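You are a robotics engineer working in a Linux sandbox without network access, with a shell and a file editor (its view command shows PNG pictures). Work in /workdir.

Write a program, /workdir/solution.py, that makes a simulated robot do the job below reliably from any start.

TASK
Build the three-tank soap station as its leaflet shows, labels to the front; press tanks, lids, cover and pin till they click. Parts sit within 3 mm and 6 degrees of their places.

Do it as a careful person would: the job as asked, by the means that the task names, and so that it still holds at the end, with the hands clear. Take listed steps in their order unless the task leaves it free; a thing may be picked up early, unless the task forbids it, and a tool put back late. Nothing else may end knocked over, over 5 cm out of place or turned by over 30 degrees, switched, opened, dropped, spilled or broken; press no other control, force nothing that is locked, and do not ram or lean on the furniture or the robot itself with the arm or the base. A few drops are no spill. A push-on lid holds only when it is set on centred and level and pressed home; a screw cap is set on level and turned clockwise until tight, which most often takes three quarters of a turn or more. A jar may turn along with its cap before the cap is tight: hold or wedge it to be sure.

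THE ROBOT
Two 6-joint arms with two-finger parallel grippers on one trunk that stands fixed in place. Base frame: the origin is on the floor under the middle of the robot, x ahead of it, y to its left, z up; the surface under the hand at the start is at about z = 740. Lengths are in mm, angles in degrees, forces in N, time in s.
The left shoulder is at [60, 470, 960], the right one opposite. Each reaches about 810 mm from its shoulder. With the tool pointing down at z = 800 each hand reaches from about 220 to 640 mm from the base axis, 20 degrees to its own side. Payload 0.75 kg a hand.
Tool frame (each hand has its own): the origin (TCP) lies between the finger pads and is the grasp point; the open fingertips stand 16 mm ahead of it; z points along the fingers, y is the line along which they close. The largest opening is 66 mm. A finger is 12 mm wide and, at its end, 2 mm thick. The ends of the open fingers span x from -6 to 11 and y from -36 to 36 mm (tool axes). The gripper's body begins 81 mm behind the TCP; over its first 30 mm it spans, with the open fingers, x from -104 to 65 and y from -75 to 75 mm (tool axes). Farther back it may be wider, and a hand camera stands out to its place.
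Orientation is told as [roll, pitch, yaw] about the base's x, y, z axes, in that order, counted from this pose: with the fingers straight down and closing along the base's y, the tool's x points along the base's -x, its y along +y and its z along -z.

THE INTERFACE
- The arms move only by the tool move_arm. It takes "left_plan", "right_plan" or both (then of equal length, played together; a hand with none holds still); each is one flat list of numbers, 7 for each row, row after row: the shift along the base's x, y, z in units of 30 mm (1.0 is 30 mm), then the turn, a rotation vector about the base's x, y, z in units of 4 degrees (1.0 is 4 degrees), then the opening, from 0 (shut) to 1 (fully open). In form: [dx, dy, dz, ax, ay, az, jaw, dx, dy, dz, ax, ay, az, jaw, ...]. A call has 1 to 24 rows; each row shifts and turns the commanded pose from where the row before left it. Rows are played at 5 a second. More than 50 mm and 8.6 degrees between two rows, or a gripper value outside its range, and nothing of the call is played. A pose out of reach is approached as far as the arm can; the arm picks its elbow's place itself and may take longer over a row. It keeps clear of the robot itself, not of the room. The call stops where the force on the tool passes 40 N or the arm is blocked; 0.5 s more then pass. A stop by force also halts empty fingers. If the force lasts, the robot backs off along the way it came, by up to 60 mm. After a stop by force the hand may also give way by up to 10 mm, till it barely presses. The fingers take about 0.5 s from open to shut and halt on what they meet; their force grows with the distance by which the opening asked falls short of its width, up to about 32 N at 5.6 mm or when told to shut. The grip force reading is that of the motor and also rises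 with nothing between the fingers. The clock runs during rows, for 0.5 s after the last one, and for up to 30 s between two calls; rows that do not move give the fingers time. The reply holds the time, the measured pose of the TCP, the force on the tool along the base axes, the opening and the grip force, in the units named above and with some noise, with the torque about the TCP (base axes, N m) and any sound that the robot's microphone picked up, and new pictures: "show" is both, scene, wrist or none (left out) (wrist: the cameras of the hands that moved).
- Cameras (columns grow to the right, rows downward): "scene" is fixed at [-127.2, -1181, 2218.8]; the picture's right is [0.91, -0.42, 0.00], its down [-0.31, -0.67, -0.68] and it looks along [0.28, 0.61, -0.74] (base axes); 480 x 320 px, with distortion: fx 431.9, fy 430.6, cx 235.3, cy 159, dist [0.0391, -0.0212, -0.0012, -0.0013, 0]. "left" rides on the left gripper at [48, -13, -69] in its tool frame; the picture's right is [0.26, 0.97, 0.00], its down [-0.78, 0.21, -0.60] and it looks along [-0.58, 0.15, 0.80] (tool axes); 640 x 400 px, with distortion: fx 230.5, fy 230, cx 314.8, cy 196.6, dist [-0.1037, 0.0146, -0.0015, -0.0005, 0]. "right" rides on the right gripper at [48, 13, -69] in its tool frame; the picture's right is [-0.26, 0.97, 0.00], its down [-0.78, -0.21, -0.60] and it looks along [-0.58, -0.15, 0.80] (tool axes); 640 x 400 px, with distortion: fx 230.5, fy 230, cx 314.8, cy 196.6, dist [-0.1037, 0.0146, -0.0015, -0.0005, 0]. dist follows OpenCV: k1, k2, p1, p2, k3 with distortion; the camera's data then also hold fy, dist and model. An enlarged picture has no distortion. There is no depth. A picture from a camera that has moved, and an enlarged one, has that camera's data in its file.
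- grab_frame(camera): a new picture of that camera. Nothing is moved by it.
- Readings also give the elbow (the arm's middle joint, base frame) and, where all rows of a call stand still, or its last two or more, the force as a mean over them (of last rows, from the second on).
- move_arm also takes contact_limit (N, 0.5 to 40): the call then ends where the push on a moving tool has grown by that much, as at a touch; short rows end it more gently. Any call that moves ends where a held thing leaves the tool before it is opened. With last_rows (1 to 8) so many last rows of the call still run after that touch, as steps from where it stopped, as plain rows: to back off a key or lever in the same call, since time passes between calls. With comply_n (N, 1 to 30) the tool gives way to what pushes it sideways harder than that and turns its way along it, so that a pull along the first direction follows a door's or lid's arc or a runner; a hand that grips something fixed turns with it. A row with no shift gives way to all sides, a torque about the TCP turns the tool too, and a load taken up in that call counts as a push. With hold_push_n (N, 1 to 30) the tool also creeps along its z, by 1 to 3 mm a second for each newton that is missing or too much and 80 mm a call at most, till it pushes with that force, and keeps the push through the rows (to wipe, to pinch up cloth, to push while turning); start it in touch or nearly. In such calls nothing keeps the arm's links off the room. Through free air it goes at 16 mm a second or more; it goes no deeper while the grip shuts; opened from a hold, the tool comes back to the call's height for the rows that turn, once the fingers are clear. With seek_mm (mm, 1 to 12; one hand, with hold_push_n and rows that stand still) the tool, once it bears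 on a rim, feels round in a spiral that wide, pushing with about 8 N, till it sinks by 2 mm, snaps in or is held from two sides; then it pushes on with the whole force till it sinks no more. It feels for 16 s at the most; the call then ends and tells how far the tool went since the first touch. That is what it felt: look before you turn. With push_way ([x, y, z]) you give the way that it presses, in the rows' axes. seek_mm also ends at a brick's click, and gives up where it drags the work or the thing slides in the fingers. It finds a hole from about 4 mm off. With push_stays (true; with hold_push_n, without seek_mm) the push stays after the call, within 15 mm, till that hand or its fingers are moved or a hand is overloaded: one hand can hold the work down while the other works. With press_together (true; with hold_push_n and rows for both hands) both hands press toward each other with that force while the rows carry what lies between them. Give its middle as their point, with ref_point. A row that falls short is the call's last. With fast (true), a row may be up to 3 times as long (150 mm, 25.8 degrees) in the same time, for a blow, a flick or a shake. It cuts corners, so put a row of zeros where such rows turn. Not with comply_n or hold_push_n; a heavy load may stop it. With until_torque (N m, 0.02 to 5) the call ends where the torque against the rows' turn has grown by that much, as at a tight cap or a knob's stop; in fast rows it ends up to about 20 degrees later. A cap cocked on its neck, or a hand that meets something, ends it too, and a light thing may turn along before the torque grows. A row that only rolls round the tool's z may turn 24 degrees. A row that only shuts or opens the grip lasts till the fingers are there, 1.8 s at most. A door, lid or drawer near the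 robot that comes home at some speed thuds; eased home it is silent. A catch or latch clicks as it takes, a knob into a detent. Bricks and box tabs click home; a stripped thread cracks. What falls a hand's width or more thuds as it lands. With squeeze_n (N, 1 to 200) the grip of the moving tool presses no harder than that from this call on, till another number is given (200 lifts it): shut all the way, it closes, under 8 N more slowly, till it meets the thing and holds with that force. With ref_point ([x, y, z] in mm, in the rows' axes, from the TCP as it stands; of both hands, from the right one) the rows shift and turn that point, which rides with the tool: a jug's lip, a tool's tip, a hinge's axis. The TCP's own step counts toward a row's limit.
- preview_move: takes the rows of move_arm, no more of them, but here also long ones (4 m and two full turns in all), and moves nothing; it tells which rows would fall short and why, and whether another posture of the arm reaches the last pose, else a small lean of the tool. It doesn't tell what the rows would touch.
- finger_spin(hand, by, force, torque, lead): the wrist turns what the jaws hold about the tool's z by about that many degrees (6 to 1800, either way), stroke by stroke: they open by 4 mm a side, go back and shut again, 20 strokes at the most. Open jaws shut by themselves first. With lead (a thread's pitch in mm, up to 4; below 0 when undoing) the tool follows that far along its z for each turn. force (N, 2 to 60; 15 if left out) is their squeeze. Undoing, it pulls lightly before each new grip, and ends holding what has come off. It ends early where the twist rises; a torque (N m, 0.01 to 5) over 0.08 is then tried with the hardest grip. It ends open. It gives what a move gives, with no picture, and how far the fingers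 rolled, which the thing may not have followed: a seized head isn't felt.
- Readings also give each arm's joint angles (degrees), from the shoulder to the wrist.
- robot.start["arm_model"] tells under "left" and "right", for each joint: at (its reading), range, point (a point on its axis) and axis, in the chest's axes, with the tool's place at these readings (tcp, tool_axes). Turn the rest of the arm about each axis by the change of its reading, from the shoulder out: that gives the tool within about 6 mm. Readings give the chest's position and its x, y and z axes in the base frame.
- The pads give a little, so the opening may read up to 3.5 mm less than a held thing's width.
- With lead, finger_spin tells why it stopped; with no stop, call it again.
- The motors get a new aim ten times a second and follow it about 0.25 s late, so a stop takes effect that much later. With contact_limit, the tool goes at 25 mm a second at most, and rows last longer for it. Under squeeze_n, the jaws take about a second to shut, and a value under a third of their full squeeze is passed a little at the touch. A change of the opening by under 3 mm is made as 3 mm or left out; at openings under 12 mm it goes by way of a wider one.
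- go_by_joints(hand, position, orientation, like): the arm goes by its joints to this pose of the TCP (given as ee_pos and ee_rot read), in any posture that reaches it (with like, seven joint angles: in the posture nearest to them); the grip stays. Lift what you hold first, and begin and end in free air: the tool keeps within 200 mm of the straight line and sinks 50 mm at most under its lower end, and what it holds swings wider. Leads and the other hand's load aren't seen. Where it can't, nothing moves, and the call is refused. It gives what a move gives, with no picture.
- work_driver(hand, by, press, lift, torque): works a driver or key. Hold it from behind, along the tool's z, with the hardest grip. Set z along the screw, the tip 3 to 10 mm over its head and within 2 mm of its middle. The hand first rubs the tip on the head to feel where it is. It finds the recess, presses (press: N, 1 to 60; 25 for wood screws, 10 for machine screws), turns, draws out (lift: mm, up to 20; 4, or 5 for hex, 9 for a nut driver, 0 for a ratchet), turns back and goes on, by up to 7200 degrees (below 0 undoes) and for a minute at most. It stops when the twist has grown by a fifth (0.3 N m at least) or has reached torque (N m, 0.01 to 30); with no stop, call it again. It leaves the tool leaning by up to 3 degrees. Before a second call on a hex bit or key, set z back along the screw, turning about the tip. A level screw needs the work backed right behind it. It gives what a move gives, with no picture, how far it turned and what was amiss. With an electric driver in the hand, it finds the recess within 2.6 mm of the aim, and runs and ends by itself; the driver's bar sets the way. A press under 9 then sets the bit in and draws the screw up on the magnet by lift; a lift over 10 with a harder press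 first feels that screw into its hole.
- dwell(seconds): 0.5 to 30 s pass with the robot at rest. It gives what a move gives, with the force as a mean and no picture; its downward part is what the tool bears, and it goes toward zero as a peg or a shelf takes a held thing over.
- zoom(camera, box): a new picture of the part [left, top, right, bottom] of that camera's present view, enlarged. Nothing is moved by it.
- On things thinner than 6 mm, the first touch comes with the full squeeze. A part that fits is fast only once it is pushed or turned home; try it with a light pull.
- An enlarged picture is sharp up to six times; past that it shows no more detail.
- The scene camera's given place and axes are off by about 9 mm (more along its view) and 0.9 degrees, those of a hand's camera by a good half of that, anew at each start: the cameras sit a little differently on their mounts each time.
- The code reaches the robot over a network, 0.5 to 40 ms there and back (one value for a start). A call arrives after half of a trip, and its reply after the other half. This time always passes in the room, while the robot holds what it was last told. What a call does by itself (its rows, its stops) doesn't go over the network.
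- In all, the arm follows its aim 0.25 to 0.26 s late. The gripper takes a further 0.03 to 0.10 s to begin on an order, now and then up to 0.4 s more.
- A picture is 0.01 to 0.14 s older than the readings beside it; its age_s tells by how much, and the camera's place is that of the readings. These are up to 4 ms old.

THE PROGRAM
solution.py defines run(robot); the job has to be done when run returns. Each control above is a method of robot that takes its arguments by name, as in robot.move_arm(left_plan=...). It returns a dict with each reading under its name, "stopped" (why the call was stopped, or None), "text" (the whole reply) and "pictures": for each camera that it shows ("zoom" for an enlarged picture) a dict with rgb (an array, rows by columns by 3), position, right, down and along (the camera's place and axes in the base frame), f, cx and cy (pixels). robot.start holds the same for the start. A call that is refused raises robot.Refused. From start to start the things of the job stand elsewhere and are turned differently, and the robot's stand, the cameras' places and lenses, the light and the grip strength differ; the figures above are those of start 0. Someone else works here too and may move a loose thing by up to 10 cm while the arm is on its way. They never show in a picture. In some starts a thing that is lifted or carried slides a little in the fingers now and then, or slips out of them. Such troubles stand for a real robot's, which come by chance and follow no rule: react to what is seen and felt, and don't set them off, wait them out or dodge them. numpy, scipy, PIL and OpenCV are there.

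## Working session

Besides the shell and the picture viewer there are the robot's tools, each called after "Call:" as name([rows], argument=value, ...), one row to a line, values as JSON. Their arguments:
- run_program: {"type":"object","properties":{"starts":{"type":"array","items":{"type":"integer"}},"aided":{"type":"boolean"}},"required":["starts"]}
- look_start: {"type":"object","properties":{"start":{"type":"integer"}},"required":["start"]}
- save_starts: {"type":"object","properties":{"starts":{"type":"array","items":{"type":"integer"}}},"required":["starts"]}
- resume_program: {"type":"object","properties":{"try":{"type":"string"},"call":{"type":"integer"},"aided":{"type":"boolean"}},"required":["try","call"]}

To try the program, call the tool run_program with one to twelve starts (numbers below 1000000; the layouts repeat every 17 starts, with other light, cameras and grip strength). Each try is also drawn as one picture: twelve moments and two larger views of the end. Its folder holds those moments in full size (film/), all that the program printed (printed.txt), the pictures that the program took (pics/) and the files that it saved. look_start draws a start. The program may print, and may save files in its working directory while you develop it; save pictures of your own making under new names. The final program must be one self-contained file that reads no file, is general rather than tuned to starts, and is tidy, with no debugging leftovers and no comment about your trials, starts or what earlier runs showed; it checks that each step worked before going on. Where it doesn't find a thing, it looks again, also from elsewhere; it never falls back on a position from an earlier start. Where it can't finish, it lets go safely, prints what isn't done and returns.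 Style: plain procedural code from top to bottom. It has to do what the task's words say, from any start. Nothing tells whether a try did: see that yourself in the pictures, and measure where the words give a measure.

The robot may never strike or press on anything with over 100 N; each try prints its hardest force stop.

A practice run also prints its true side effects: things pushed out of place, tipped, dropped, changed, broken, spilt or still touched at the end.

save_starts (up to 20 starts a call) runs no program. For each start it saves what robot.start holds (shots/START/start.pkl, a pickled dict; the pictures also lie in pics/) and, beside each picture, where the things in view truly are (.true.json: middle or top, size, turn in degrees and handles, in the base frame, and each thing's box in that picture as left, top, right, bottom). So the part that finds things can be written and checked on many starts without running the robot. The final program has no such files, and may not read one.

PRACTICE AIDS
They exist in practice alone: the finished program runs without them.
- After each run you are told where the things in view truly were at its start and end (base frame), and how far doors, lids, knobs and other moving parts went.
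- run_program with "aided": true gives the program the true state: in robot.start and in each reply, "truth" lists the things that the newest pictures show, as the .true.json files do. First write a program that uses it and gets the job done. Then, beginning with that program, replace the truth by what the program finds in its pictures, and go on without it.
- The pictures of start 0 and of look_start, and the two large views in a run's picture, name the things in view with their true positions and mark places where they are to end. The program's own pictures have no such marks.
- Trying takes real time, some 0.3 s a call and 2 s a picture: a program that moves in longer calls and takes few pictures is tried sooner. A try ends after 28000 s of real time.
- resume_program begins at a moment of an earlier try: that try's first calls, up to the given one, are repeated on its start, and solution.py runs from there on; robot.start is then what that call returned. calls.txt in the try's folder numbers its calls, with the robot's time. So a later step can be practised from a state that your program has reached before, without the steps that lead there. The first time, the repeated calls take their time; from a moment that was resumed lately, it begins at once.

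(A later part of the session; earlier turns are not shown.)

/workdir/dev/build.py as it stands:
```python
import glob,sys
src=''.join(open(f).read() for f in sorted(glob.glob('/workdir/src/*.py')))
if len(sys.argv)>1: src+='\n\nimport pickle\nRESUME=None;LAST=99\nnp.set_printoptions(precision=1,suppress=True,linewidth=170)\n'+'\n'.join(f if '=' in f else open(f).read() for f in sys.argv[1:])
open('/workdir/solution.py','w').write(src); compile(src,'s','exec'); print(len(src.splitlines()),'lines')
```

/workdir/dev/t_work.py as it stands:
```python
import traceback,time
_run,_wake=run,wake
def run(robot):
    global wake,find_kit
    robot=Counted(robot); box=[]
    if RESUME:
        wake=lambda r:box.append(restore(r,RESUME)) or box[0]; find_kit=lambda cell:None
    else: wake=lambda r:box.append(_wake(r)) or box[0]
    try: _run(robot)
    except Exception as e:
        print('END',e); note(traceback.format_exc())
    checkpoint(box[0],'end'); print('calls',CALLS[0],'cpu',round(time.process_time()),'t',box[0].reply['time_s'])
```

```bash
sleep 45; cat /tmp/p1.txt
```

```text
0 pan:L29/20 pump:L16/50 pump:L16/40 pump:R16/30 plateo:L44/30 plateg:L44/10>L44/20 plateb:L44/30>R44/20 tankl:R46/30 tanks*:R52/90>R46/30 tankg:R46/30 lidl:R46/30 lids:R46/30 lidg:R46/10 cover:R50/30 pin*:R26/19>R26/60 18s
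1 pan:L29/0>R29/10 pump:L16/60 pump:L16/50 pump:R16/40 plateo:L44/50 plateg:R44/30 plateb:L44/20>R44/20 tankl:R46/30 tanks:R2/30 tankg:R46/30 lidl:R46/30 lids:R46/40 lidg:R46/20 cover:R50/40 pin*:R26/100 13s
2 pan:L29/0>R29/10 pump:L16/60 pump:L16/60 pump:L16/37>R16/70 plateo:L44/50 plateg:L44/50 plateb:L44/30>R44/20 tankl:R46/30 tanks*:R52/90>R2/30 tankg:R46/30 lidl:R52/30 lids:R46/40 lidg:R46/20 cover:R50/40 pin*:R26/100 17s
3 pan:L29/30 pump:L16/50 pump:L16/60 pump*:L20/13>R16/70 plateo:L44/50 plateg:L44/50 plateb:L44/30>R44/20 tanks:R52/30>L46/40 tankg:R46/50 [nudge right [ 42. -25.   0.] tilt 36 27s] tankl*:R52/50>L52/70>L46/40 lidl:R52/50 lids:R46/30>L46/40 lidg:R52/30>R46/40 cover:R20/50 pin*:L26/90 46s
4 pan:L29/30>R29/10 pump:R16/50 pump:R16/30 pump:R16/50 plateo:L44/20>R44/40 plateb*:L44/0>L44/50>R44/20 [nudge left [ 0. 49.  0.] tilt 23 15s] plateg*:L44/70>R44/50 tankl*:R52/70>R46/30 tanks:R46/30 tankg:R46/30 lidl:R46/20 lids:R46/30 lidg:R52/10>R46/30 cover:R50/30 pin*:R26/70 30s
5 pan:L29/30 pump:L16/60 pump:L16/50 pump:L16/27>R16/70 plateo:L44/40 plateg:L44/30 plateb:L44/20>R44/20 tankl*:R52/20>R52/60>R46/30 tanks*:R52/90>R2/30 tankg:R46/30 lidl:R46/30 lids:R46/40 lidg:R46/20 cover:R50/40 pin*:L26/90 13s
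6 [clear gel lid R46/20] pan:L2/0>R29/10 pump:L16/50 pump:R16/40 pump:R16/30 plateo:L44/10>R44/0 plateg:L44/30 plateb*:L44/60>R44/20 tankl:R46/30 tanks*:R52/80>R46/20 tankg:R46/30 lidl:R46/30 lids:R46/30 lidg:R46/20 cover:R50/30 pin*:R26/100 12s
7 pan:L29/30 pump:L16/60 pump:L16/60 pump:L16/27>R16/70 plateo:L44/50 plateg:L44/10>L44/20 plateb:L44/30>R44/20 tankl*:R52/80>R46/30 tanks:R2/30 tankg:R46/30 lidl:R46/30 lids:R46/40 lidg:R46/20 cover:R50/40 pin*:R26/90 11s
8 pan:L29/10 pump:L16/30 pump:L16/30 pump:L16/30 plateo:L44/40 plateg*:L44/50>L44/20 plateb:L44/40 tankl:R46/30 tanks:R2/30 tankg:R46/30 lidl:R46/30 lids:R46/40 lidg:R46/10 cover:R50/30 pin*:R26/9>R26/80 10s
```

```bash
cd /workdir && python3 dev/build.py dev/dbg.py dev/t_work.py
```

```text
2394 lines
```

Call:
run_program(starts=[1,3,4,6,16], aided=true)

```text
start 1: the program ran to its end; ended at 1965 s after 1268 calls; force stops 0; side effects: none; picture: runs/024_start1/film.png
truly, at the start (base frame, mm): drip pan middle [559.0, 240.0, 758.0], turned -90.0 degrees; pump unit middle [401.0, 326.0, 776.0], turned -14.0 degrees; green push plate middle [416.0, 68.0, 768.0], turned -16.0 degrees; pump unit middle [345.0, 230.0, 778.0], turned -90.0 degrees; orange push plate middle [469.0, 291.0, 768.0], turned 148.0 degrees; pump unit middle [380.0, 143.0, 776.0], turned 62.0 degrees; blue push plate middle [461.0, 203.0, 768.0], turned 77.0 degrees; soap tank middle [590.0, -420.0, 799.0], turned -90.0 degrees; soap lid middle [475.0, -330.0, 758.0], turned -90.0 degrees; lotion tank middle [590.0, -240.0, 799.0], turned -90.0 degrees; lotion lid middle [475.0, -420.0, 758.0], turned -90.0 degrees; gel tank middle [590.0, -330.0, 799.0], turned -90.0 degrees; gel lid middle [519.0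, -224.0, 758.0], turned 39.0 degrees; top cover middle [365.0, -330.0, 772.0], turned -90.0 degrees; lock pin middle [296.0, -366.0, 748.0], turned 30.0 degrees; tank stand middle [495.0, -50.0, 850.0], turned -90.0 degrees
truly, at the end (base frame, mm): drip pan middle [479.0, -51.0, 768.0], turned -90.0 degrees; green push plate middle [464.0, 9.0, 818.0], turned -90.0 degrees; orange push plate middle [464.0, -50.0, 818.0], turned -90.0 degrees; blue push plate middle [464.0, -110.0, 818.0], turned -90.0 degrees; soap tank middle [501.0, 10.0, 881.0], turned -90.0 degrees; soap lid middle [501.0, 10.0, 933.0], turned -90.0 degrees; lotion tank middle [501.0, -50.0, 881.0], turned -90.0 degrees; lotion lid middle [501.0, -50.0, 933.0], turned -90.0 degrees; gel tank middle [501.0, -110.0, 881.0], turned -90.0 degrees; gel lid middle [501.0, -110.0, 933.0], turned 90.0 degrees; top cover middle [501.0, -50.0, 956.0], turned 90.0 degrees; lock pin middle [501.0, -50.0, 981.0], turned 94.0 degrees
the blue push plate does not lie as it did
something has been moved
something has been moved
the stand is not seen where it was
the stand is not seen where it was
the stand is not seen where it was
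the stand is not seen where it was
the stand is not seen where it was
the stand is not seen where it was
the right arm is held up
the right arm is held up
the right arm is held up
The soap station is built.
calls 1268 cpu 207 t 1965.1

start 3: the program ran to its end; ended at 2719 s after 1317 calls; force stops 0; side effects: none; picture: runs/024_start3/film.png
truly, at the start (base frame, mm): drip pan middle [609.0, 290.0, 758.0], turned -90.0 degrees; pump unit middle [436.0, 357.0, 776.0], turned 126.0 degrees; green push plate middle [542.0, 159.0, 768.0], turned -79.0 degrees; pump unit middle [449.0, 295.0, 776.0], turned 178.0 degrees; orange push plate middle [483.0, 360.0, 772.0], turned -90.0 degrees; pump unit middle [457.0, 220.0, 763.0], turned -124.0 degrees; blue push plate middle [370.0, 403.0, 768.0], turned -148.0 degrees; soap tank middle [640.0, -370.0, 799.0], turned -90.0 degrees; soap lid middle [534.0, -271.0, 758.0], turned -40.0 degrees; lotion tank middle [628.0, -168.0, 773.0], turned 76.0 degrees; lotion lid middle [519.0, -386.0, 758.0], turned 151.0 degrees; gel tank middle [640.0, -280.0, 799.0], turned -90.0 degrees; gel lid middle [490.0, -165.0, 758.0], turned 34.0 degrees; top cover middle [415.0, -280.0, 772.0], turned -90.0 degrees; lock pin middle [440.0, 115.0, 756.0], turned 52.0 degrees; tank stand middle [545.0, 0.0, 850.0], turned -90.0 degrees
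truly, at the end (base frame, mm): drip pan middle [529.0, -2.0, 768.0], turned -90.0 degrees; pump unit middle [550.0, 59.0, 822.0], turned -164.0 degrees; green push plate middle [542.0, 159.0, 768.0], turned -79.0 degrees; pump unit middle [550.0, -61.0, 822.0], turned -115.0 degrees; orange push plate middle [483.0, 360.0, 772.0], turned -90.0 degrees; pump unit middle [551.0, -1.0, 822.0], turned -127.0 degrees; blue push plate middle [370.0, 403.0, 768.0], turned -148.0 degrees; soap tank middle [640.0, -370.0, 799.0], turned -90.0 degrees; soap lid middle [534.0, -271.0, 758.0], turned -41.0 degrees; lotion tank middle [628.0, -168.0, 773.0], turned 76.0 degrees; lotion lid middle [519.0, -386.0, 758.0], turned 151.0 degrees; gel tank middle [640.0, -280.0, 799.0], turned -90.0 degrees; gel lid middle [490.0, -165.0, 758.0], turned 34.0 degrees; top cover middle [415.0, -280.0, 772.0], turned -90.0 degrees; lock pin middle [440.0, 115.0, 756.0], turned 52.0 degrees
the lotion pump does not lie as it did
the soap pump does not sit in its place
the soap pump is not where it seemed to be
the soap pump is not found
the soap pump is not found
the soap pump is not found
the soap pump is not found
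the soap pump is not found
the soap pump is not found
the soap pump is not found
the soap pump is not found
the soap pump is not found
the soap pump is not found
the soap pump could not be fitted
Not fitted: soap pump, orange push plate, green push plate, blue push plate, lotion tank, soap tank, gel tank, lotion lid, soap lid, gel lid, top cover, lock pin
calls 1317 cpu 305 t 2719.2

start 4: the program ran to its end; ended at 1380 s after 691 calls; force stops 0; side effects: none; picture: runs/024_start4/film.png
truly, at the start (base frame, mm): drip pan middle [559.0, 140.0, 758.0], turned -90.0 degrees; pump unit middle [345.0, 205.0, 778.0], turned -90.0 degrees; green push plate middle [472.0, 35.0, 760.0], turned 126.0 degrees; pump unit middle [345.0, 130.0, 778.0], turned -90.0 degrees; orange push plate middle [474.0, 168.0, 768.0], turned 82.0 degrees; pump unit middle [407.0, 138.0, 776.0], turned -59.0 degrees; blue push plate middle [401.0, 289.0, 750.0], turned 75.0 degrees; soap tank middle [590.0, -520.0, 799.0], turned -90.0 degrees; soap lid middle [475.0, -430.0, 758.0], turned -90.0 degrees; lotion tank middle [575.0, -315.0, 773.0], turned -58.0 degrees; lotion lid middle [468.0, -500.0, 758.0], turned 12.0 degrees; gel tank middle [590.0, -430.0, 799.0], turned -90.0 degrees; gel lid middle [299.0, -148.0, 755.0], turned 100.0 degrees; top cover middle [370.0, -456.0, 772.0], turned -78.0 degrees; lock pin middle [375.0, -210.0, 756.0], turned 45.0 degrees; tank stand middle [495.0, -150.0, 850.0], turned -90.0 degrees
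truly, at the end (base frame, mm): drip pan middle [476.0, -151.0, 768.0], turned -90.0 degrees; pump unit middle [500.0, -90.0, 822.0], turned -130.0 degrees; green push plate middle [463.0, -90.0, 818.0], turned -90.0 degrees; pump unit middle [500.0, -151.0, 822.0], turned 165.0 degrees; orange push plate middle [463.0, -150.0, 818.0], turned -90.0 degrees; pump unit middle [500.0, -211.0, 822.0], turned -164.0 degrees; blue push plate middle [426.0, -70.0, 760.0], turned -123.0 degrees; soap tank middle [590.0, -520.0, 799.0], turned -90.0 degrees; soap lid middle [475.0, -430.0, 758.0], turned -90.0 degrees; lotion tank middle [575.0, -315.0, 773.0], turned -58.0 degrees; lotion lid middle [468.0, -500.0, 758.0], turned 12.0 degrees; gel tank middle [590.0, -430.0, 799.0], turned -90.0 degrees; gel lid middle [298.0, -148.0, 755.0], turned 99.0 degrees; top cover middle [370.0, -456.0, 772.0], turned -78.0 degrees; lock pin middle [375.0, -210.0, 756.0], turned 45.0 degrees
the lotion pump does not lie as it did
the lotion pump does not lie as it did
the orange push plate does not lie as it did
the blue push plate does not lie as it did
the orange push plate is not where it seemed to be
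the blue push plate is not where it seemed to be
something has been moved
no grip takes the blue push plate to its seat
no grip takes the blue push plate to its seat
no grip takes the blue push plate to its seat
no grip takes the blue push plate to its seat
no grip takes the blue push plate to its seat
the blue push plate could not be fitted
Not fitted: blue push plate, lotion tank, soap tank, gel tank, lotion lid, soap lid, gel lid, top cover, lock pin
calls 691 cpu 302 t 1380.3

start 6: the program ran to its end; ended at 405 s after 186 calls; force stops 0; side effects: none; picture: runs/024_start6/film.png
truly, at the start (base frame, mm): drip pan middle [473.0, 187.0, 758.0], turned 89.0 degrees; pump unit middle [295.0, 255.0, 778.0], turned -90.0 degrees; green push plate middle [408.0, 54.0, 768.0], turned -104.0 degrees; pump unit middle [295.0, 180.0, 778.0], turned -90.0 degrees; orange push plate middle [383.0, 260.0, 772.0], turned -90.0 degrees; pump unit middle [354.0, 126.0, 776.0], turned -156.0 degrees; blue push plate middle [486.0, 372.0, 750.0], turned -22.0 degrees; soap tank middle [546.0, -520.0, 773.0], turned 67.0 degrees; soap lid middle [441.0, -398.0, 758.0], turned -118.0 degrees; lotion tank middle [540.0, -290.0, 799.0], turned -90.0 degrees; lotion lid middle [445.0, -487.0, 758.0], turned 34.0 degrees; gel tank middle [540.0, -380.0, 799.0], turned -90.0 degrees; gel lid middle [305.0, -107.0, 758.0], turned -65.0 degrees; top cover middle [315.0, -380.0, 772.0], turned -90.0 degrees; lock pin middle [425.0, -306.0, 756.0], turned -50.0 degrees; tank stand middle [445.0, -100.0, 850.0], turned -90.0 degrees
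truly, at the end (base frame, mm): drip pan middle [329.0, -35.0, 758.0], turned -88.0 degrees; pump unit middle [295.0, 255.0, 778.0], turned -90.0 degrees; green push plate middle [408.0, 54.0, 768.0], turned -104.0 degrees; pump unit middle [295.0, 180.0, 778.0], turned -90.0 degrees; orange push plate middle [383.0, 260.0, 772.0], turned -90.0 degrees; pump unit middle [354.0, 126.0, 776.0], turned -156.0 degrees; blue push plate middle [486.0, 372.0, 750.0], turned -22.0 degrees; soap tank middle [546.0, -520.0, 773.0], turned 67.0 degrees; soap lid middle [441.0, -398.0, 758.0], turned -118.0 degrees; lotion tank middle [540.0, -290.0, 799.0], turned -90.0 degrees; lotion lid middle [445.0, -487.0, 758.0], turned 34.0 degrees; gel tank middle [540.0, -380.0, 799.0], turned -90.0 degrees; gel lid middle [385.0, -347.0, 758.0], turned -150.0 degrees; top cover middle [315.0, -380.0, 772.0], turned -90.0 degrees; lock pin middle [425.0, -306.0, 756.0], turned -50.0 degrees
the drip pan does not lie as it did
no grip takes the drip pan to its seat
no grip takes the drip pan to its seat
no grip takes the drip pan to its seat
no grip takes the drip pan to its seat
no grip takes the drip pan to its seat
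the drip pan could not be fitted
Not fitted: drip pan, lotion pump, soap pump, gel pump, orange push plate, green push plate, blue push plate, lotion tank, soap tank, gel tank, lotion lid, soap lid, gel lid, top cover, lock pin
calls 186 cpu 90 t 404.7

start 16: the program ran to its end; ended at 313 s after 126 calls; force stops 0; side effects: none; picture: runs/024_start16/film.png
truly, at the start (base frame, mm): drip pan middle [559.0, 240.0, 758.0], turned -90.0 degrees; pump unit middle [382.0, 295.0, 776.0], turned 163.0 degrees; green push plate middle [437.0, 108.0, 771.0], turned 89.0 degrees; pump unit middle [345.0, 230.0, 778.0], turned -90.0 degrees; orange push plate middle [433.0, 310.0, 772.0], turned -90.0 degrees; pump unit middle [382.0, 362.0, 776.0], turned 16.0 degrees; blue push plate middle [678.0, 178.0, 750.0], turned -80.0 degrees; soap tank middle [590.0, -420.0, 799.0], turned -90.0 degrees; soap lid middle [475.0, -330.0, 758.0], turned -90.0 degrees; lotion tank middle [590.0, -240.0, 799.0], turned -90.0 degrees; lotion lid middle [485.0, -425.0, 758.0], turned -70.0 degrees; gel tank middle [590.0, -330.0, 799.0], turned -90.0 degrees; gel lid middle [516.0, -232.0, 758.0], turned 8.0 degrees; top cover middle [365.0, -330.0, 772.0], turned -90.0 degrees; lock pin middle [292.0, -241.0, 746.0], turned 178.0 degrees; tank stand middle [495.0, -50.0, 850.0], turned -90.0 degrees
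truly, at the end (base frame, mm): drip pan middle [541.0, 163.0, 758.0], turned -92.0 degrees; pump unit middle [382.0, 295.0, 776.0], turned 163.0 degrees; green push plate middle [437.0, 108.0, 771.0], turned 89.0 degrees; pump unit middle [345.0, 230.0, 778.0], turned -90.0 degrees; orange push plate middle [433.0, 310.0, 772.0], turned -90.0 degrees; pump unit middle [382.0, 362.0, 776.0], turned 16.0 degrees; blue push plate middle [678.0, 178.0, 750.0], turned -80.0 degrees; soap tank middle [590.0, -420.0, 799.0], turned -90.0 degrees; soap lid middle [475.0, -330.0, 758.0], turned -90.0 degrees; lotion tank middle [590.0, -240.0, 799.0], turned -90.0 degrees; lotion lid middle [485.0, -425.0, 758.0], turned -70.0 degrees; gel tank middle [590.0, -330.0, 799.0], turned -90.0 degrees; gel lid middle [516.0, -232.0, 758.0], turned 8.0 degrees; top cover middle [365.0, -330.0, 772.0], turned -90.0 degrees; lock pin middle [292.0, -241.0, 746.0], turned 178.0 degrees
the drip pan does not lie as it did
no grip takes the drip pan to its seat
no grip takes the drip pan to its seat
no grip takes the drip pan to its seat
no grip takes the drip pan to its seat
no grip takes the drip pan to its seat
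no grip takes the drip pan to its seat
the drip pan could not be fitted
Not fitted: drip pan, lotion pump, soap pump, gel pump, orange push plate, green push plate, blue push plate, lotion tank, soap tank, gel tank, lotion lid, soap lid, gel lid, top cover, lock pin
calls 126 cpu 89 t 312.7
```

```bash
cd /workdir; for s in 1 3 4 6 16; do echo "== $s"; cat runs/024_start$s/printed.txt | cut -c1-200; done
```

```text
== 1
the blue push plate does not lie as it did
something has been moved
something has been moved
the stand is not seen where it was
the stand is not seen where it was
the stand is not seen where it was
the stand is not seen where it was
the stand is not seen where it was
the stand is not seen where it was
the right arm is held up
the right arm is held up
the right arm is held up
The soap station is built.
calls 1268 cpu 207 t 1965.1
== 3
the lotion pump does not lie as it did
the soap pump does not sit in its place
the soap pump is not where it seemed to be
the soap pump is not found
the soap pump is not found
the soap pump is not found
the soap pump is not found
the soap pump is not found
the soap pump is not found
the soap pump is not found
the soap pump is not found
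the soap pump is not found
the soap pump is not found
the soap pump could not be fitted
Not fitted: soap pump, orange push plate, green push plate, blue push plate, lotion tank, soap tank, gel tank, lotion lid, soap lid, gel lid, top cover, lock pin
calls 1317 cpu 305 t 2719.2
== 4
the lotion pump does not lie as it did
the lotion pump does not lie as it did
the orange push plate does not lie as it did
the blue push plate does not lie as it did
the orange push plate is not where it seemed to be
the blue push plate is not where it seemed to be
something has been moved
no grip takes the blue push plate to its seat
no grip takes the blue push plate to its seat
no grip takes the blue push plate to its seat
no grip takes the blue push plate to its seat
no grip takes the blue push plate to its seat
the blue push plate could not be fitted
Not fitted: blue push plate, lotion tank, soap tank, gel tank, lotion lid, soap lid, gel lid, top cover, lock pin
calls 691 cpu 302 t 1380.3
== 6
the drip pan does not lie as it did
no grip takes the drip pan to its seat
no grip takes the drip pan to its seat
no grip takes the drip pan to its seat
no grip takes the drip pan to its seat
no grip takes the drip pan to its seat
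the drip pan could not be fitted
Not fitted: drip pan, lotion pump, soap pump, gel pump, orange push plate, green push plate, blue push plate, lotion tank, soap tank, gel tank, lotion lid, soap lid, gel lid, top cover, lock pin
calls 186 cpu 90 t 404.7
== 16
the drip pan does not lie as it did
no grip takes the drip pan to its seat
no grip takes the drip pan to its seat
no grip takes the drip pan to its seat
no grip takes the drip pan to its seat
no grip takes the drip pan to its seat
no grip takes the drip pan to its seat
the drip pan could not be fitted
Not fitted: drip pan, lotion pump, soap pump, gel pump, orange push plate, green push plate, blue push plate, lotion tank, soap tank, gel tank, lotion lid, soap lid, gel lid, top cover, lock pin
calls 126 cpu 89 t 312.7
```

```bash
cd /workdir && cat > dev/lg.sh <<'EOF'
#!/bin/bash
# usage: lg.sh run from to
grep -v "   drive\|   lag\| board \| stand \(left\|right\)" /workdir/runs/$1/log.txt | awk -v a=${2:-39} -v b=${3:-99999} '$1>a && $1<=b' | sed 's/np.float64//g; s/  */ /g; s/\[ /[/g' | cut -c1-${4:-170}
EOF
chmod +x dev/lg.sh; dev/lg.sh 024_start16; dev/lg.sh 024_start6
```

```text
56 green push plate [477. -330.8 756. ] 3104 0.35 42 278 92
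56 soap tank [477. -330.8 756. ] 3104 0.13 -63 910 178
56 soap lid [477. -330.8 756. ] 3104 0.47 88 333 1
56 green push plate [440.9 104.6 756. ] 1248 0.41 69 309 7
56 soap lid [440.9 104.6 756. ] 1248 0.2 11 365 81
56 soap tank [625.9 -439.3 756. ] 8416 0.25 355 917 1
56 green push plate [701.1 307. 756. ] 416 0.09 -27 262 86
56 green push plate [702.7 124.9 756. ] 816 0.13 -19 277 100
56 blue push plate [519.9 -231.3 756. ] 3440 0.38 46 272 106
56 gel tank [519.9 -231.3 756. ] 3440 0.16 -34 878 173
56 gel lid [519.9 -231.3 756. ] 3440 0.5 96 330 2
56 blue push plate [596.2 -330.5 756. ] 4624 0.28 24 297 170
56 gel tank [596.2 -330.5 756. ] 4624 0.36 556 1150 1
56 gel lid [596.2 -330.5 756. ] 4624 0.27 25 362 86
56 blue push plate [682.1 174.3 756. ] 2816 0.4 62 312 88
56 gel tank [682.1 174.3 756. ] 2816 0.06 69 926 178
56 gel lid [682.1 174.3 756. ] 2816 0.24 18 392 12
56 blue push plate [465.6 -245.8 756. ] 352 0.09 -37 381 92
56 blue push plate [698.8 273.4 756. ] 480 0.08 -31 295 88
56 blue push plate [625.8 178. 756. ] 832 0.15 -12 369 12
56 orange push plate [485.5 -426.6 756. ] 3312 0.28 18 247 93
56 lotion tank [485.5 -426.6 756. ] 3312 0.07 -56 758 84
56 lotion lid [485.5 -426.6 756. ] 3312 0.47 89 328 1
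56 lotion tank [604.2 -234.3 756. ] 6032 0.33 494 1005 2
56 lotion lid [604.2 -234.3 756. ] 6032 0.14 -15 315 3
56 orange push plate [292.4 -233. 756. ] 768 0.06 -40 297 45
56 lotion lid [292.4 -233. 756. ] 768 0.02 -60 359 70
56 orange push plate [436.6 307.6 756. ] 1232 0.42 70 306 2
56 lotion lid [436.6 307.6 756. ] 1232 0.2 12 451 87
56 orange push plate [701.7 290.7 756. ] 384 0.05 -38 260 92
56 lock pin [293.3 -233.1 756. ] 976 0.32 44 320 99
56 lock pin [302.7 -189.5 756. ] 256 0.12 -22 329 87
56 drip pan [569.9 235.8 756. ] 17584 0.49 582 1428 1
56 top cover [569.9 235.8 756. ] 17584 0.27 25 872 93
56 drip pan [364.5 -331.6 756. ] 12768 0.34 68 665 174
56 top cover [364.5 -331.6 756. ] 12768 0.57 302 913 0
56 gel pump [385.5 293.4 756. ] 816 0.5 101 395 0
56 gel pump [386.2 359.1 756. ] 1072 0.45 85 400 0
56 gel pump [346.5 227.2 756. ] 560 0.37 36 268 2
56 gel pump [703.8 300.7 756. ] 832 0.18 -24 413 77
56 gel pump [701.8 89. 756. ] 608 0.21 -15 422 73
56 gel pump [699.5 261.9 756. ] 352 0.13 -41 393 18
56 soap pump [661.7 293.6 756. ] 1072 0.14 -40 420 22
56 lotion pump [703.3 400.5 756. ] 464 0.12 -59 480 7
56 CHECKPOINT drip pan
63 inspect drip pan 2 0.49 361 125 1
63 plan drip pan [('left', (29.0), 180, 0), ('right', (29.0), 170, 0)]
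68 take drip pan 0.14 627 [3.8 -0.8 2.3 0. -0.3 -0.1]
68 TROUBLE the drip pan does not lie as it did
68 CHECKPOINT drip pan
75 inspect drip pan 2 0.06 21 -171 176
79 inspect drip pan 3 0.15 166 95 174
79 TROUBLE no grip takes the drip pan to its seat
79 CHECKPOINT drip pan
86 inspect drip pan 2 0.19 119 18 173
86 TROUBLE no grip takes the drip pan to its seat
86 CHECKPOINT drip pan
92 inspect drip pan 2 0.17 107 2 170
92 TROUBLE no grip takes the drip pan to its seat
92 CHECKPOINT drip pan
98 inspect drip pan 2 0.17 125 103 165
102 inspect drip pan 3 0.2 205 150 167
102 TROUBLE no grip takes the drip pan to its seat
102 CHECKPOINT drip pan
108 inspect drip pan 2 0.2 131 105 162
111 inspect drip pan 3 0.18 192 145 164
111 TROUBLE no grip takes the drip pan to its seat
111 CHECKPOINT drip pan
117 inspect drip pan 2 0.17 128 98 163
120 inspect drip pan 3 0.19 171 156 163
123 inspect drip pan 4 0.13 175 139 158
123 TROUBLE no grip takes the drip pan to its seat
126 CHECKPOINT end
51 green push plate [411. 45.6 756. ] 1408 0.51 76 253 2
51 soap tank [411. 45.6 756. ] 1408 0.1 -47 1008 178
51 soap lid [411. 45.6 756. ] 1408 0.22 21 418 83
51 green push plate [438. -401.3 756. ] 3104 0.35 36 257 91
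51 soap tank [438. -401.3 756. ] 3104 0.09 52 915 92
51 soap lid [438. -401.3 756. ] 3104 0.42 73 340 1
51 soap tank [550.7 -530.4 756. ] 7664 0.43 246 1033 90
51 green push plate [653.9 108. 756. ] 528 0.12 -23 363 103
51 blue push plate [304.2 -111.7 756. ] 3024 0.29 28 304 84
51 gel tank [304.2 -111.7 756. ] 3024 0.07 64 815 83
51 gel lid [304.2 -111.7 756. ] 3024 0.45 104 408 0
51 blue push plate [492.1 366.2 756. ] 2192 0.4 57 288 86
51 gel tank [492.1 366.2 756. ] 2192 0.08 30 890 176
51 gel lid [492.1 366.2 756. ] 2192 0.24 17 360 4
51 blue push plate [549. -387.9 756. ] 4800 0.25 14 300 81
51 gel tank [549. -387.9 756. ] 4800 0.38 501 964 0
51 gel lid [549. -387.9 756. ] 4800 0.27 19 312 63
51 blue push plate [650.4 26.5 756. ] 560 0.12 -22 291 102
51 blue push plate [649.8 253.9 756. ] 416 0.1 -29 295 92
51 orange push plate [541.2 -291. 756. ] 4832 0.23 13 290 175
51 lotion tank [541.2 -291. 756. ] 4832 0.37 529 1013 1
51 lotion lid [541.2 -291. 756. ] 4832 0.26 25 380 82
51 orange push plate [419.3 -313.3 756. ] 960 0.03 -43 243 58
51 lotion lid [419.3 -313.3 756. ] 960 0.03 -60 359 70
51 orange push plate [441.1 -491.5 756. ] 3264 0.35 39 251 92
51 lotion tank [441.1 -491.5 756. ] 3264 0.14 -44 931 96
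51 lotion lid [441.1 -491.5 756. ] 3264 0.49 113 388 1
51 orange push plate [651.7 67.1 756. ] 560 0.12 -23 308 84
51 orange push plate [383.3 254.4 756. ] 1152 0.4 64 309 2
51 lock pin [419.5 -313.5 756. ] 976 0.31 41 332 101
51 drip pan [310.5 -383.9 756. ] 12160 0.29 -185 729 177
51 top cover [310.5 -383.9 756. ] 12160 0.55 274 885 0
51 drip pan [466.2 181. 756. ] 16832 0.39 548 1622 1
51 top cover [466.2 181. 756. ] 16832 0.23 -7 875 141
51 gel pump [298.6 251. 756. ] 656 0.4 56 356 0
51 gel pump [642.6 65.2 756. ] 1216 0.18 -28 482 89
51 gel pump [355.8 121.4 756. ] 688 0.45 89 419 3
51 gel pump [655. 268. 756.] 864 0.21 -13 482 7
51 gel pump [297.3 174.9 756. ] 544 0.37 34 267 2
51 gel pump [620. 255. 756.] 944 0.15 -44 468 12
51 gel pump [645.8 12.7 756. ] 1056 0.12 -54 468 83
51 lotion pump [650.4 128.8 756. ] 624 0.16 -35 461 4
51 CHECKPOINT drip pan
59 inspect drip pan 2 0.34 232 106 2
59 clear gel lid False [381.9 -350.7 750. ]
67 inspect gel lid 2 0.42 112 21 0
67 clear gel lid True [381.9 -350.7 750. ]
72 take gel lid 0.83 132 [-0.7 -0.3 -0.6 -0.1 -0. 0.1]
72 truth gel lid [0.1 -3.3 -0.1] tilt 0.1 0 yaw -1.0 off 0
76 at grip [0.4 -0.2 0.1 -0.1 0.1 -0.3]
77 width 44.8 46.0
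78 push 1.0 [1.3 1.8 6.1 0.7 -0.2 0.1] [0.5 0.7 -2. ] 44.8
79 push 3.0 [0.9 1.1 3.9 0.4 -0.3 0.1] [0.6 1.5 -1.2] 44.8
80 push 6.0 [-0.7 -0.5 0.1 -0. 0.3 0.2] [2. 3.1 -2. ] 44.8
82 load gel lid 0.52 170 [-0.6 -0.3 -0. 0.1 0.1 -0.2] 0.58 [-0.6 -0.3 -0. 0.2 0.4 -0.3] 
82 truth gel lid [0.1 -3.5 -0.3] tilt 0.9 1 yaw -1.0 off 0
86 load gel lid 0.5 170 [-0.3 -0.3 -0.2 0.1 0. -0.2] 0.5 [-0.3 -0.3 -0.2 0.2 -0.3 -0.3] 
86 truth gel lid [-2.2 2.1 -0.8] tilt 0.7 1 yaw -0.8 off [0. -5.7 0. ]
88 push 1.0 [-0.7 0.2 -1.1 0. 0.1 0. ] [-1.6 -1.2 -0.2] 44.8
88 put [0.7 -0.2 -0.4 -0. -0.1 -0. ]
92 CHECKPOINT drip pan
99 inspect drip pan 2 0.38 272 130 1
99 plan drip pan [('left', (2.5), 180, 0), ('right', (29.0), 170, 0)]
105 take drip pan 0.5 524 [0.1 -0.4 -1.1 0.1 -0.1 0.3]
105 truth drip pan [3.5 -0.7 -1.1] tilt 0.1 0 yaw -0.5 off [0.2 -5.7 0. ]
108 at grip [0.5 0.3 0.7 -0.2 0.1 0.1]
109 width 2.0 2.5
110 push 1.0 [0.9 -0.4 6.5 -0.2 -0.3 0.1] [-0.1 -0.8 -2.2] 2.0
111 push 3.0 [1.8 -0.6 6.2 -0.3 -0.6 0.1] [-0.8 0.7 -2.7] 2.0
112 push 6.0 [0.3 -0.1 3.5 -0.2 -0.2 0.1] [3. -1.8 -2.7] 2.0
113 push 6.0 [-0.3 0.2 2.6 -0.1 -0.1 0.1] [1.5 -0.9 -2.3] 2.0
115 load drip pan 0.5 363 [0.2 0.1 0. -0. 0.1 -0. ] 0.24 [-0.4 1.3 2.8 -1.2 -2. 1.5] 
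115 truth drip pan [2.8 -0.7 -1.1] tilt 1.3 1 yaw -0.7 off [0.2 -5.7 0. ]
119 load drip pan 0.48 331 [0.4 0.1 -0.1 0. 0.2 0. ] 0.47 [0.8 0.2 -0.2 0.3 0.7 0.3] 
119 truth drip pan [-0.4 1.3 0.1] tilt 0.2 0 yaw -0.8 off [0.1 -5.9 0. ]
124 push 1.0 [-0.5 0.4 -1.7 0.1 -0. -0.3] [-2.4 4.6 0.2] 2.0
124 put [0.7 -0.2 0.2 -0.1 0. 0.3]
128 plan drip pan [('right', (29.0), 170, 0)]
135 take drip pan 0.18 629 [1.2 0.4 0.1 -0.2 0.1 1.4]
135 TROUBLE the drip pan does not lie as it did
135 CHECKPOINT drip pan
142 inspect drip pan 2 0.08 91 -8 172
142 TROUBLE no grip takes the drip pan to its seat
142 CHECKPOINT drip pan
148 inspect drip pan 2 0.1 94 89 178
151 inspect drip pan 3 0.11 146 134 177
154 inspect drip pan 4 0.09 177 174 176
157 inspect drip pan 5 0.1 226 215 175
157 TROUBLE no grip takes the drip pan to its seat
157 CHECKPOINT drip pan
164 inspect drip pan 2 0.05 62 -12 178
164 TROUBLE no grip takes the drip pan to its seat
164 CHECKPOINT drip pan
171 inspect drip pan 2 0.11 45 5 175
171 TROUBLE no grip takes the drip pan to its seat
171 CHECKPOINT drip pan
178 inspect drip pan 2 0.08 76 69 176
182 inspect drip pan 3 0.13 150 116 176
182 TROUBLE no grip takes the drip pan to its seat
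186 CHECKPOINT end
```

```bash
cd /workdir && dev/lg.sh 024_start3 60 330
```

```text
98 soap lid [649.8 -373.6 756. ] 6320 0.17 -2 255 3
98 soap lid [672.7 -503.9 756. ] 4448 0.17 -3 308 90
98 CHECKPOINT drip pan
104 inspect drip pan 2 0.41 276 175 1
104 plan drip pan [('left', (29.0), 160, 0)]
110 take drip pan 0.57 633 [-0.6 -0.5 -1.9 0.3 -0.4 0.7]
110 truth drip pan [-3.7 -1.6 -2. ] tilt 0.5 0 yaw 0.0 off 0
113 at grip [-0.5 -0.6 -0.2 -0.2 0. -0.4]
114 width 29.1 29.0
115 push 1.0 [1.2 -0.7 6.3 -0. -0.6 -0.1] [1.9 -0.6 -0.3] 29.1
116 push 3.0 [0.9 -1.6 5.4 -0.3 -0.5 0. ] [1.9 -0.2 -2.2] 29.1
117 push 6.0 [-0.1 -0.7 1. -0.1 -0.1 -0. ] [0.6 -0.1 -2.2] 29.1
119 load drip pan 0.5 497 [-0.8 0.4 -0.6 -0. -0.1 -0.5] 0.5 [-0.7 0.8 -0.7 0.2 0. -0.3] 
119 truth drip pan [-3.8 -1.9 -1.2] tilt 1.0 1 yaw 0.0 off 0
124 load drip pan 0.53 1001 [-0.7 0.4 -0.5 0.1 0.2 -0.4] 0.53 [-0.6 0.5 -0.6 0.1 0.2 -0.4] 
124 truth drip pan [-4. -1.4 -0.8] tilt 0.2 0 yaw -0.2 off 0
127 load drip pan 0.52 1000 [-0.7 0.4 -0.6 0.1 0.1 -0.4] 0.52 [-0.7 0.4 -0.6 0.1 0.1 -0.4] 
127 truth drip pan [-5.3 -2. -0.6] tilt 0.2 0 yaw -0.2 off 0
137 push 0.0 [-0.3 1.2 -3.1 0. 0. 0.1] [-0.2 -0.5 -1.6] 29.1
146 seat drip pan 0.43 2268 426 [1.8 -1.1 -0.8 0.2 0.3 0.2] [-0.5 0.2 0.4]
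146 truth drip pan [0.6 -0. -0.4] tilt 0.4 0 yaw 0.1 off [-6.9 -1.7 0. ]
146 CHECKPOINT lotion pump
152 inspect lotion pump 2 0.56 155 -54 76
152 plan lotion pump [('left', (20.0), 167, 77), ('right', (16.0), 130, 0)]
157 take lotion pump 0.48 241 [-0.9 -1. 0.4 0. 0.2 0.5]
157 truth lotion pump [1.6 -1.2 0.8] tilt 76.3 77 yaw 20.0 off [-6.9 -1.6 0. ]
165 at grip [-0.8 0.5 -0.4 0.1 0.1 0.3]
166 width 18.5 20.0
167 push 1.0 [0.8 0.3 1.2 0. -0.1 0.2] [-0.6 -1. -3. ] 18.5
169 load lotion pump 0.3 217 [-0.5 -0.1 -0.2 -0. -0.3 -0.2] 0.61 [-0.8 0.4 -0.3 0. -1.4 -1.1] SLID
169 truth lotion pump [1.4 -0.7 0.4] tilt 77.5 78 yaw 17.7 off [-6.9 -1.6 0. ]
174 load lotion pump 0.52 218 [-0. -0.1 0.3 -0. 0.1 0. ] 0.53 [-0. -0.2 0.3 -0. 0.2 0.2] 
174 truth lotion pump [-0.2 1.2 -0.1] tilt 77.0 77 yaw 21.8 off [-6.5 -2. 0. ]
176 push 1.0 [0.5 -0.1 -1.4 -0.1 -0.2 0.3] [-1.2 2.2 -0.6] 18.5
176 put [-0.5 0.2 -0.1 0.1 0.2 -0.3]
180 plan lotion pump [('right', (16.0), 130, 0)]
188 take lotion pump 0.18 185 [-7.1 -0.5 0.4 -0. -0.1 -1.7]
188 TROUBLE the lotion pump does not lie as it did
188 CHECKPOINT soap pump
197 inspect soap pump 2 0.45 88 -43 2
197 plan soap pump [('left', (16.0), 120, 0)]
203 take soap pump 0.63 202 [-2.3 0.1 0.5 -0. 0. -0. ]
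203 truth soap pump [0.4 0.3 0.5] tilt 0.0 0 yaw 70.1 off [-6.1 -1.4 0. ]
207 at grip [0.1 -0.3 0.1 -0. -0.2 -0.1]
208 width 14.6 16.0
209 push 1.0 [-0.3 -0.1 1.6 0.1 -0.1 -0.1] [2. 0.8 -3. ] 14.6
210 push 1.0 [-0.4 -0.3 0.4 -0.1 -0.1 -0.2] [0.2 -0.2 -1.1] 14.6
211 push 1.0 [-0.8 -0.3 1. -0. 0.1 -0.3] [0.9 0.4 -1. ] 14.6
212 push 1.0 [-0.4 -0.2 0.9 -0. -0.1 -0.3] [0.6 0.1 -1.7] 14.6
214 load soap pump 0.65 131 [-0. -0. -0.1 0. -0. 0.1] 0.32 [1.1 0.3 3.3 -0. 3.5 -0.2] 
214 truth soap pump [-0.2 -0.1 0.2] tilt 0.1 0 yaw 70.2 off [-6.1 -1.4 0. ]
220 load soap pump 0.5 258 [-0.1 -0. 0. 0. -0.1 -0. ] 0.5 [-0.2 -0. 0. 0. -0.1 -0. ] 
220 truth soap pump [0.5 -0.5 0.1] tilt 0.8 1 yaw 70.7 off [-6. -1.4 0. ]
223 load soap pump 0.41 254 [-0.1 -0.1 0.1 0. 0. 0. ] 0.31 [1. 0.4 3.8 -0.3 3.7 -0.2] 
223 truth soap pump [-0.3 -0. 0.4] tilt 0.5 0 yaw 70.5 off [-6. -1.4 0. ]
225 above [0.1 0.5 0.1 0.1 0.2 0.1]
226 push 1.5 [-0.1 0.2 0.2 0.2 -0.2 -0. ] [0.7 -1.2 1.2] 14.6
227 push 1.0 [-1.2 0.1 -7.1 0.2 0.4 -0. ] [-4.5 5.1 5.2] 14.6
228 push 3.0 [-1.3 0.4 -7.9 0.1 0.6 0.1] [-2.6 4.1 7.6] 14.6
229 push 6.0 [-1.5 0.4 -7.8 0. 0.7 0.1] [-4.4 4.5 12.9] 14.6
230 push 10.0 [-1.7 0.3 -7.8 0.2 0.7 -0.1] [-1.2 0.1 15.3] 14.6
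231 push 2.0 [-4.2 0.5 -22.3 0.5 1.9 0. ] [-4.1 6.5 12.2] 14.6
240 seat soap pump 0.09 434 -67 [6.3 -0.7 22.9 0. -2.5 0. ] [1.7 -0.6 -1. ]
240 truth soap pump [7.2 -0.3 21.9] tilt 2.5 0 yaw 74.7 off [-5.7 -1.5 0. ]
244 seat soap pump 0.14 420 -44 [5.9 -1.4 21.7 -0.6 -2. -0. ] [1.2 0.2 -0.3]
244 truth soap pump [6.3 -0. 21.4] tilt 2.1 0 yaw 74.8 off [-5.7 -1.5 0. ]
248 seat soap pump 0.07 352 -60 [6.6 1.1 21.5 -1.1 -1. 0. ] [1.4 -1.1 -1.1]
248 truth soap pump [7.7 1.5 20.3] tilt 1.5 0 yaw 74.8 off [-5.7 -1.4 0. ]
248 TROUBLE the soap pump does not sit in its place
248 CHECKPOINT gel pump
255 inspect gel pump 2 0.61 160 -51 1
255 plan gel pump [('left', (16.0), 130, 0)]
260 take gel pump 0.63 197 [-0.5 -0.5 0.7 -0. -0. -0. ]
260 truth gel pump [-0.2 0.5 0.7] tilt 0.0 0 yaw 4.8 off [-5.7 -1.5 0. ]
263 at grip [0.2 0.1 0. -0. -0. 0.1]
264 width 14.6 16.0
265 push 1.0 [-0.3 -0. 0.4 -0. -0. -0.2] [2.4 -0.7 -2.5] 14.6
266 push 1.0 [-0.6 0.1 0.3 -0. 0.2 -0.2] [2. 0. -2.1] 14.6
267 push 1.0 [-0.7 0.1 0.1 -0. 0.1 -0.2] [3. -0.5 -2.3] 14.6
268 push 1.0 [-0.5 0.2 -0. 0.1 0.1 -0.2] [1.9 0. -1.7] 14.6
270 load gel pump 0.62 128 [-0.6 -0. -0.5 0. -0. 0. ] 0.15 [1.5 -0.1 6. -0.3 9.4 0.1] 
270 truth gel pump [-0.3 0.4 0.8] tilt 0.1 0 yaw 6.2 off [-5.7 -1.5 0. ]
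276 load gel pump 0.44 258 [-0.2 -0. 0.4 -0. 0.6 -0. ] 0.45 [-0. 0.1 1. -0.1 1.3 -0. ] 
276 truth gel pump [-0.4 0.6 0.7] tilt 0.9 1 yaw 8.4 off [-5.8 -1.6 0. ]
279 load gel pump 0.52 257 [-0.1 -0.1 0.3 -0. 0.6 -0. ] 0.5 [0.1 -0.1 0.6 -0. 1.2 0.1] 
279 truth gel pump [-1. -0.2 0.7] tilt 1.0 1 yaw 8.4 off [-5.8 -1.6 0. ]
283 above [0.8 1.3 0.8 0.3 0.1 0.3]
284 push 1.5 [-0.3 -0. 0.5 -0.3 -0.2 0. ] [-4.7 7.8 0.3] 14.6
285 push 1.0 [-2.1 0.3 -7.2 -0. 0.6 -0.1] [-4.7 6. 4.7] 14.6
286 push 3.0 [-2.4 0.5 -7.8 0.2 0.6 -0.1] [-2.5 4.6 7.1] 14.6
287 push 6.0 [-2.6 0.6 -7.9 0.2 0.5 0.1] [-4.4 6.5 9.9] 14.6
288 push 10.0 [-2.9 0.3 -7.7 0.5 0.6 -0.3] [1.3 -1.5 13.5] 14.6
289 push 2.0 [-1.8 -0.5 -1. 0.1 0.3 -0.3] [-0.8 0.4 2.8] 14.6
298 seat gel pump 0.52 328 91 [1.3 -0.7 -0.3 -0. -0.4 0.5] [-0.9 0.3 0.7]
298 truth gel pump [-0.1 0.6 0.4] tilt 0.4 0 yaw 10.3 off [-5.7 -1.2 0. ]
298 CHECKPOINT lotion pump
305 inspect lotion pump 2 0.6 174 -69 77
305 plan lotion pump [('right', (16.0), 130, 0)]
310 take lotion pump 0.5 197 [-1.1 -0.7 0.5 0.1 0. -0.1]
310 truth lotion pump [-1.5 -0.3 0.7] tilt 77.4 77 yaw 8.3 off [-5.3 -0.9 0. ]
312 at grip [0.6 -0.5 0.3 0.1 -0.1 0.1]
313 width 14.6 16.0
314 push 1.0 [0.9 0.8 6.3 0.4 -0.3 -0.1] [-0.3 -0.3 -0.8] 14.6
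315 push 3.0 [1.9 1.3 6.2 0.6 -0.8 0.1] [-0.8 -0.9 -0.9] 14.6
316 push 6.0 [-0.5 -0.6 1.2 -0.1 -0.3 0.2] [1.5 0.8 -2.7] 14.6
318 load lotion pump 0.44 130 [-1. 0.1 -0.5 -0. -0. -0. ] 0.54 [-1.3 0.3 -0.2 -0.2 -0. -0.2] SLID
318 truth lotion pump [-0.5 -0.9 0.7] tilt 76.7 77 yaw 9.5 off [-5.3 -0.9 0. ]
322 load lotion pump 0.5 258 [0.2 -0.1 0.4 -0. 0.3 -0. ] 0.5 [0.2 -0.3 1.2 0.2 0.9 0.1] 
322 truth lotion pump [-0.6 -0.2 0.6] tilt 0.3 0 yaw 36.7 off [-5.5 -1.1 0. ]
325 load lotion pump 0.47 258 [0.3 -0.1 0.4 -0. 0.3 -0. ] 0.48 [0.3 0.1 0.8 -0.1 0.7 -0.3] 
325 truth lotion pump [-0.1 0.5 0.5] tilt 0.2 0 yaw 36.9 off [-5.5 -1.2 0. ]
326 above [0.4 0.2 0.3 -0. 0.1 -0.1]
327 push 1.5 [0.8 0.3 0.4 -0.1 -0.3 0.3] [-4.3 -7.1 -0.6] 14.6
328 push 1.0 [0.6 -0.5 -0.6 -0.3 -0.2 0.4] [-0.1 -0.2 -0.2] 14.6
329 push 1.0 [1.1 -0.7 0.1 -0.2 -0.1 0. ] [0.7 2.4 -0.6] 14.6
330 push 1.0 [0.6 -0.5 0.2 -0.2 -0.1 -0. ] [-1.8 -2.9 -0.4] 14.6
```

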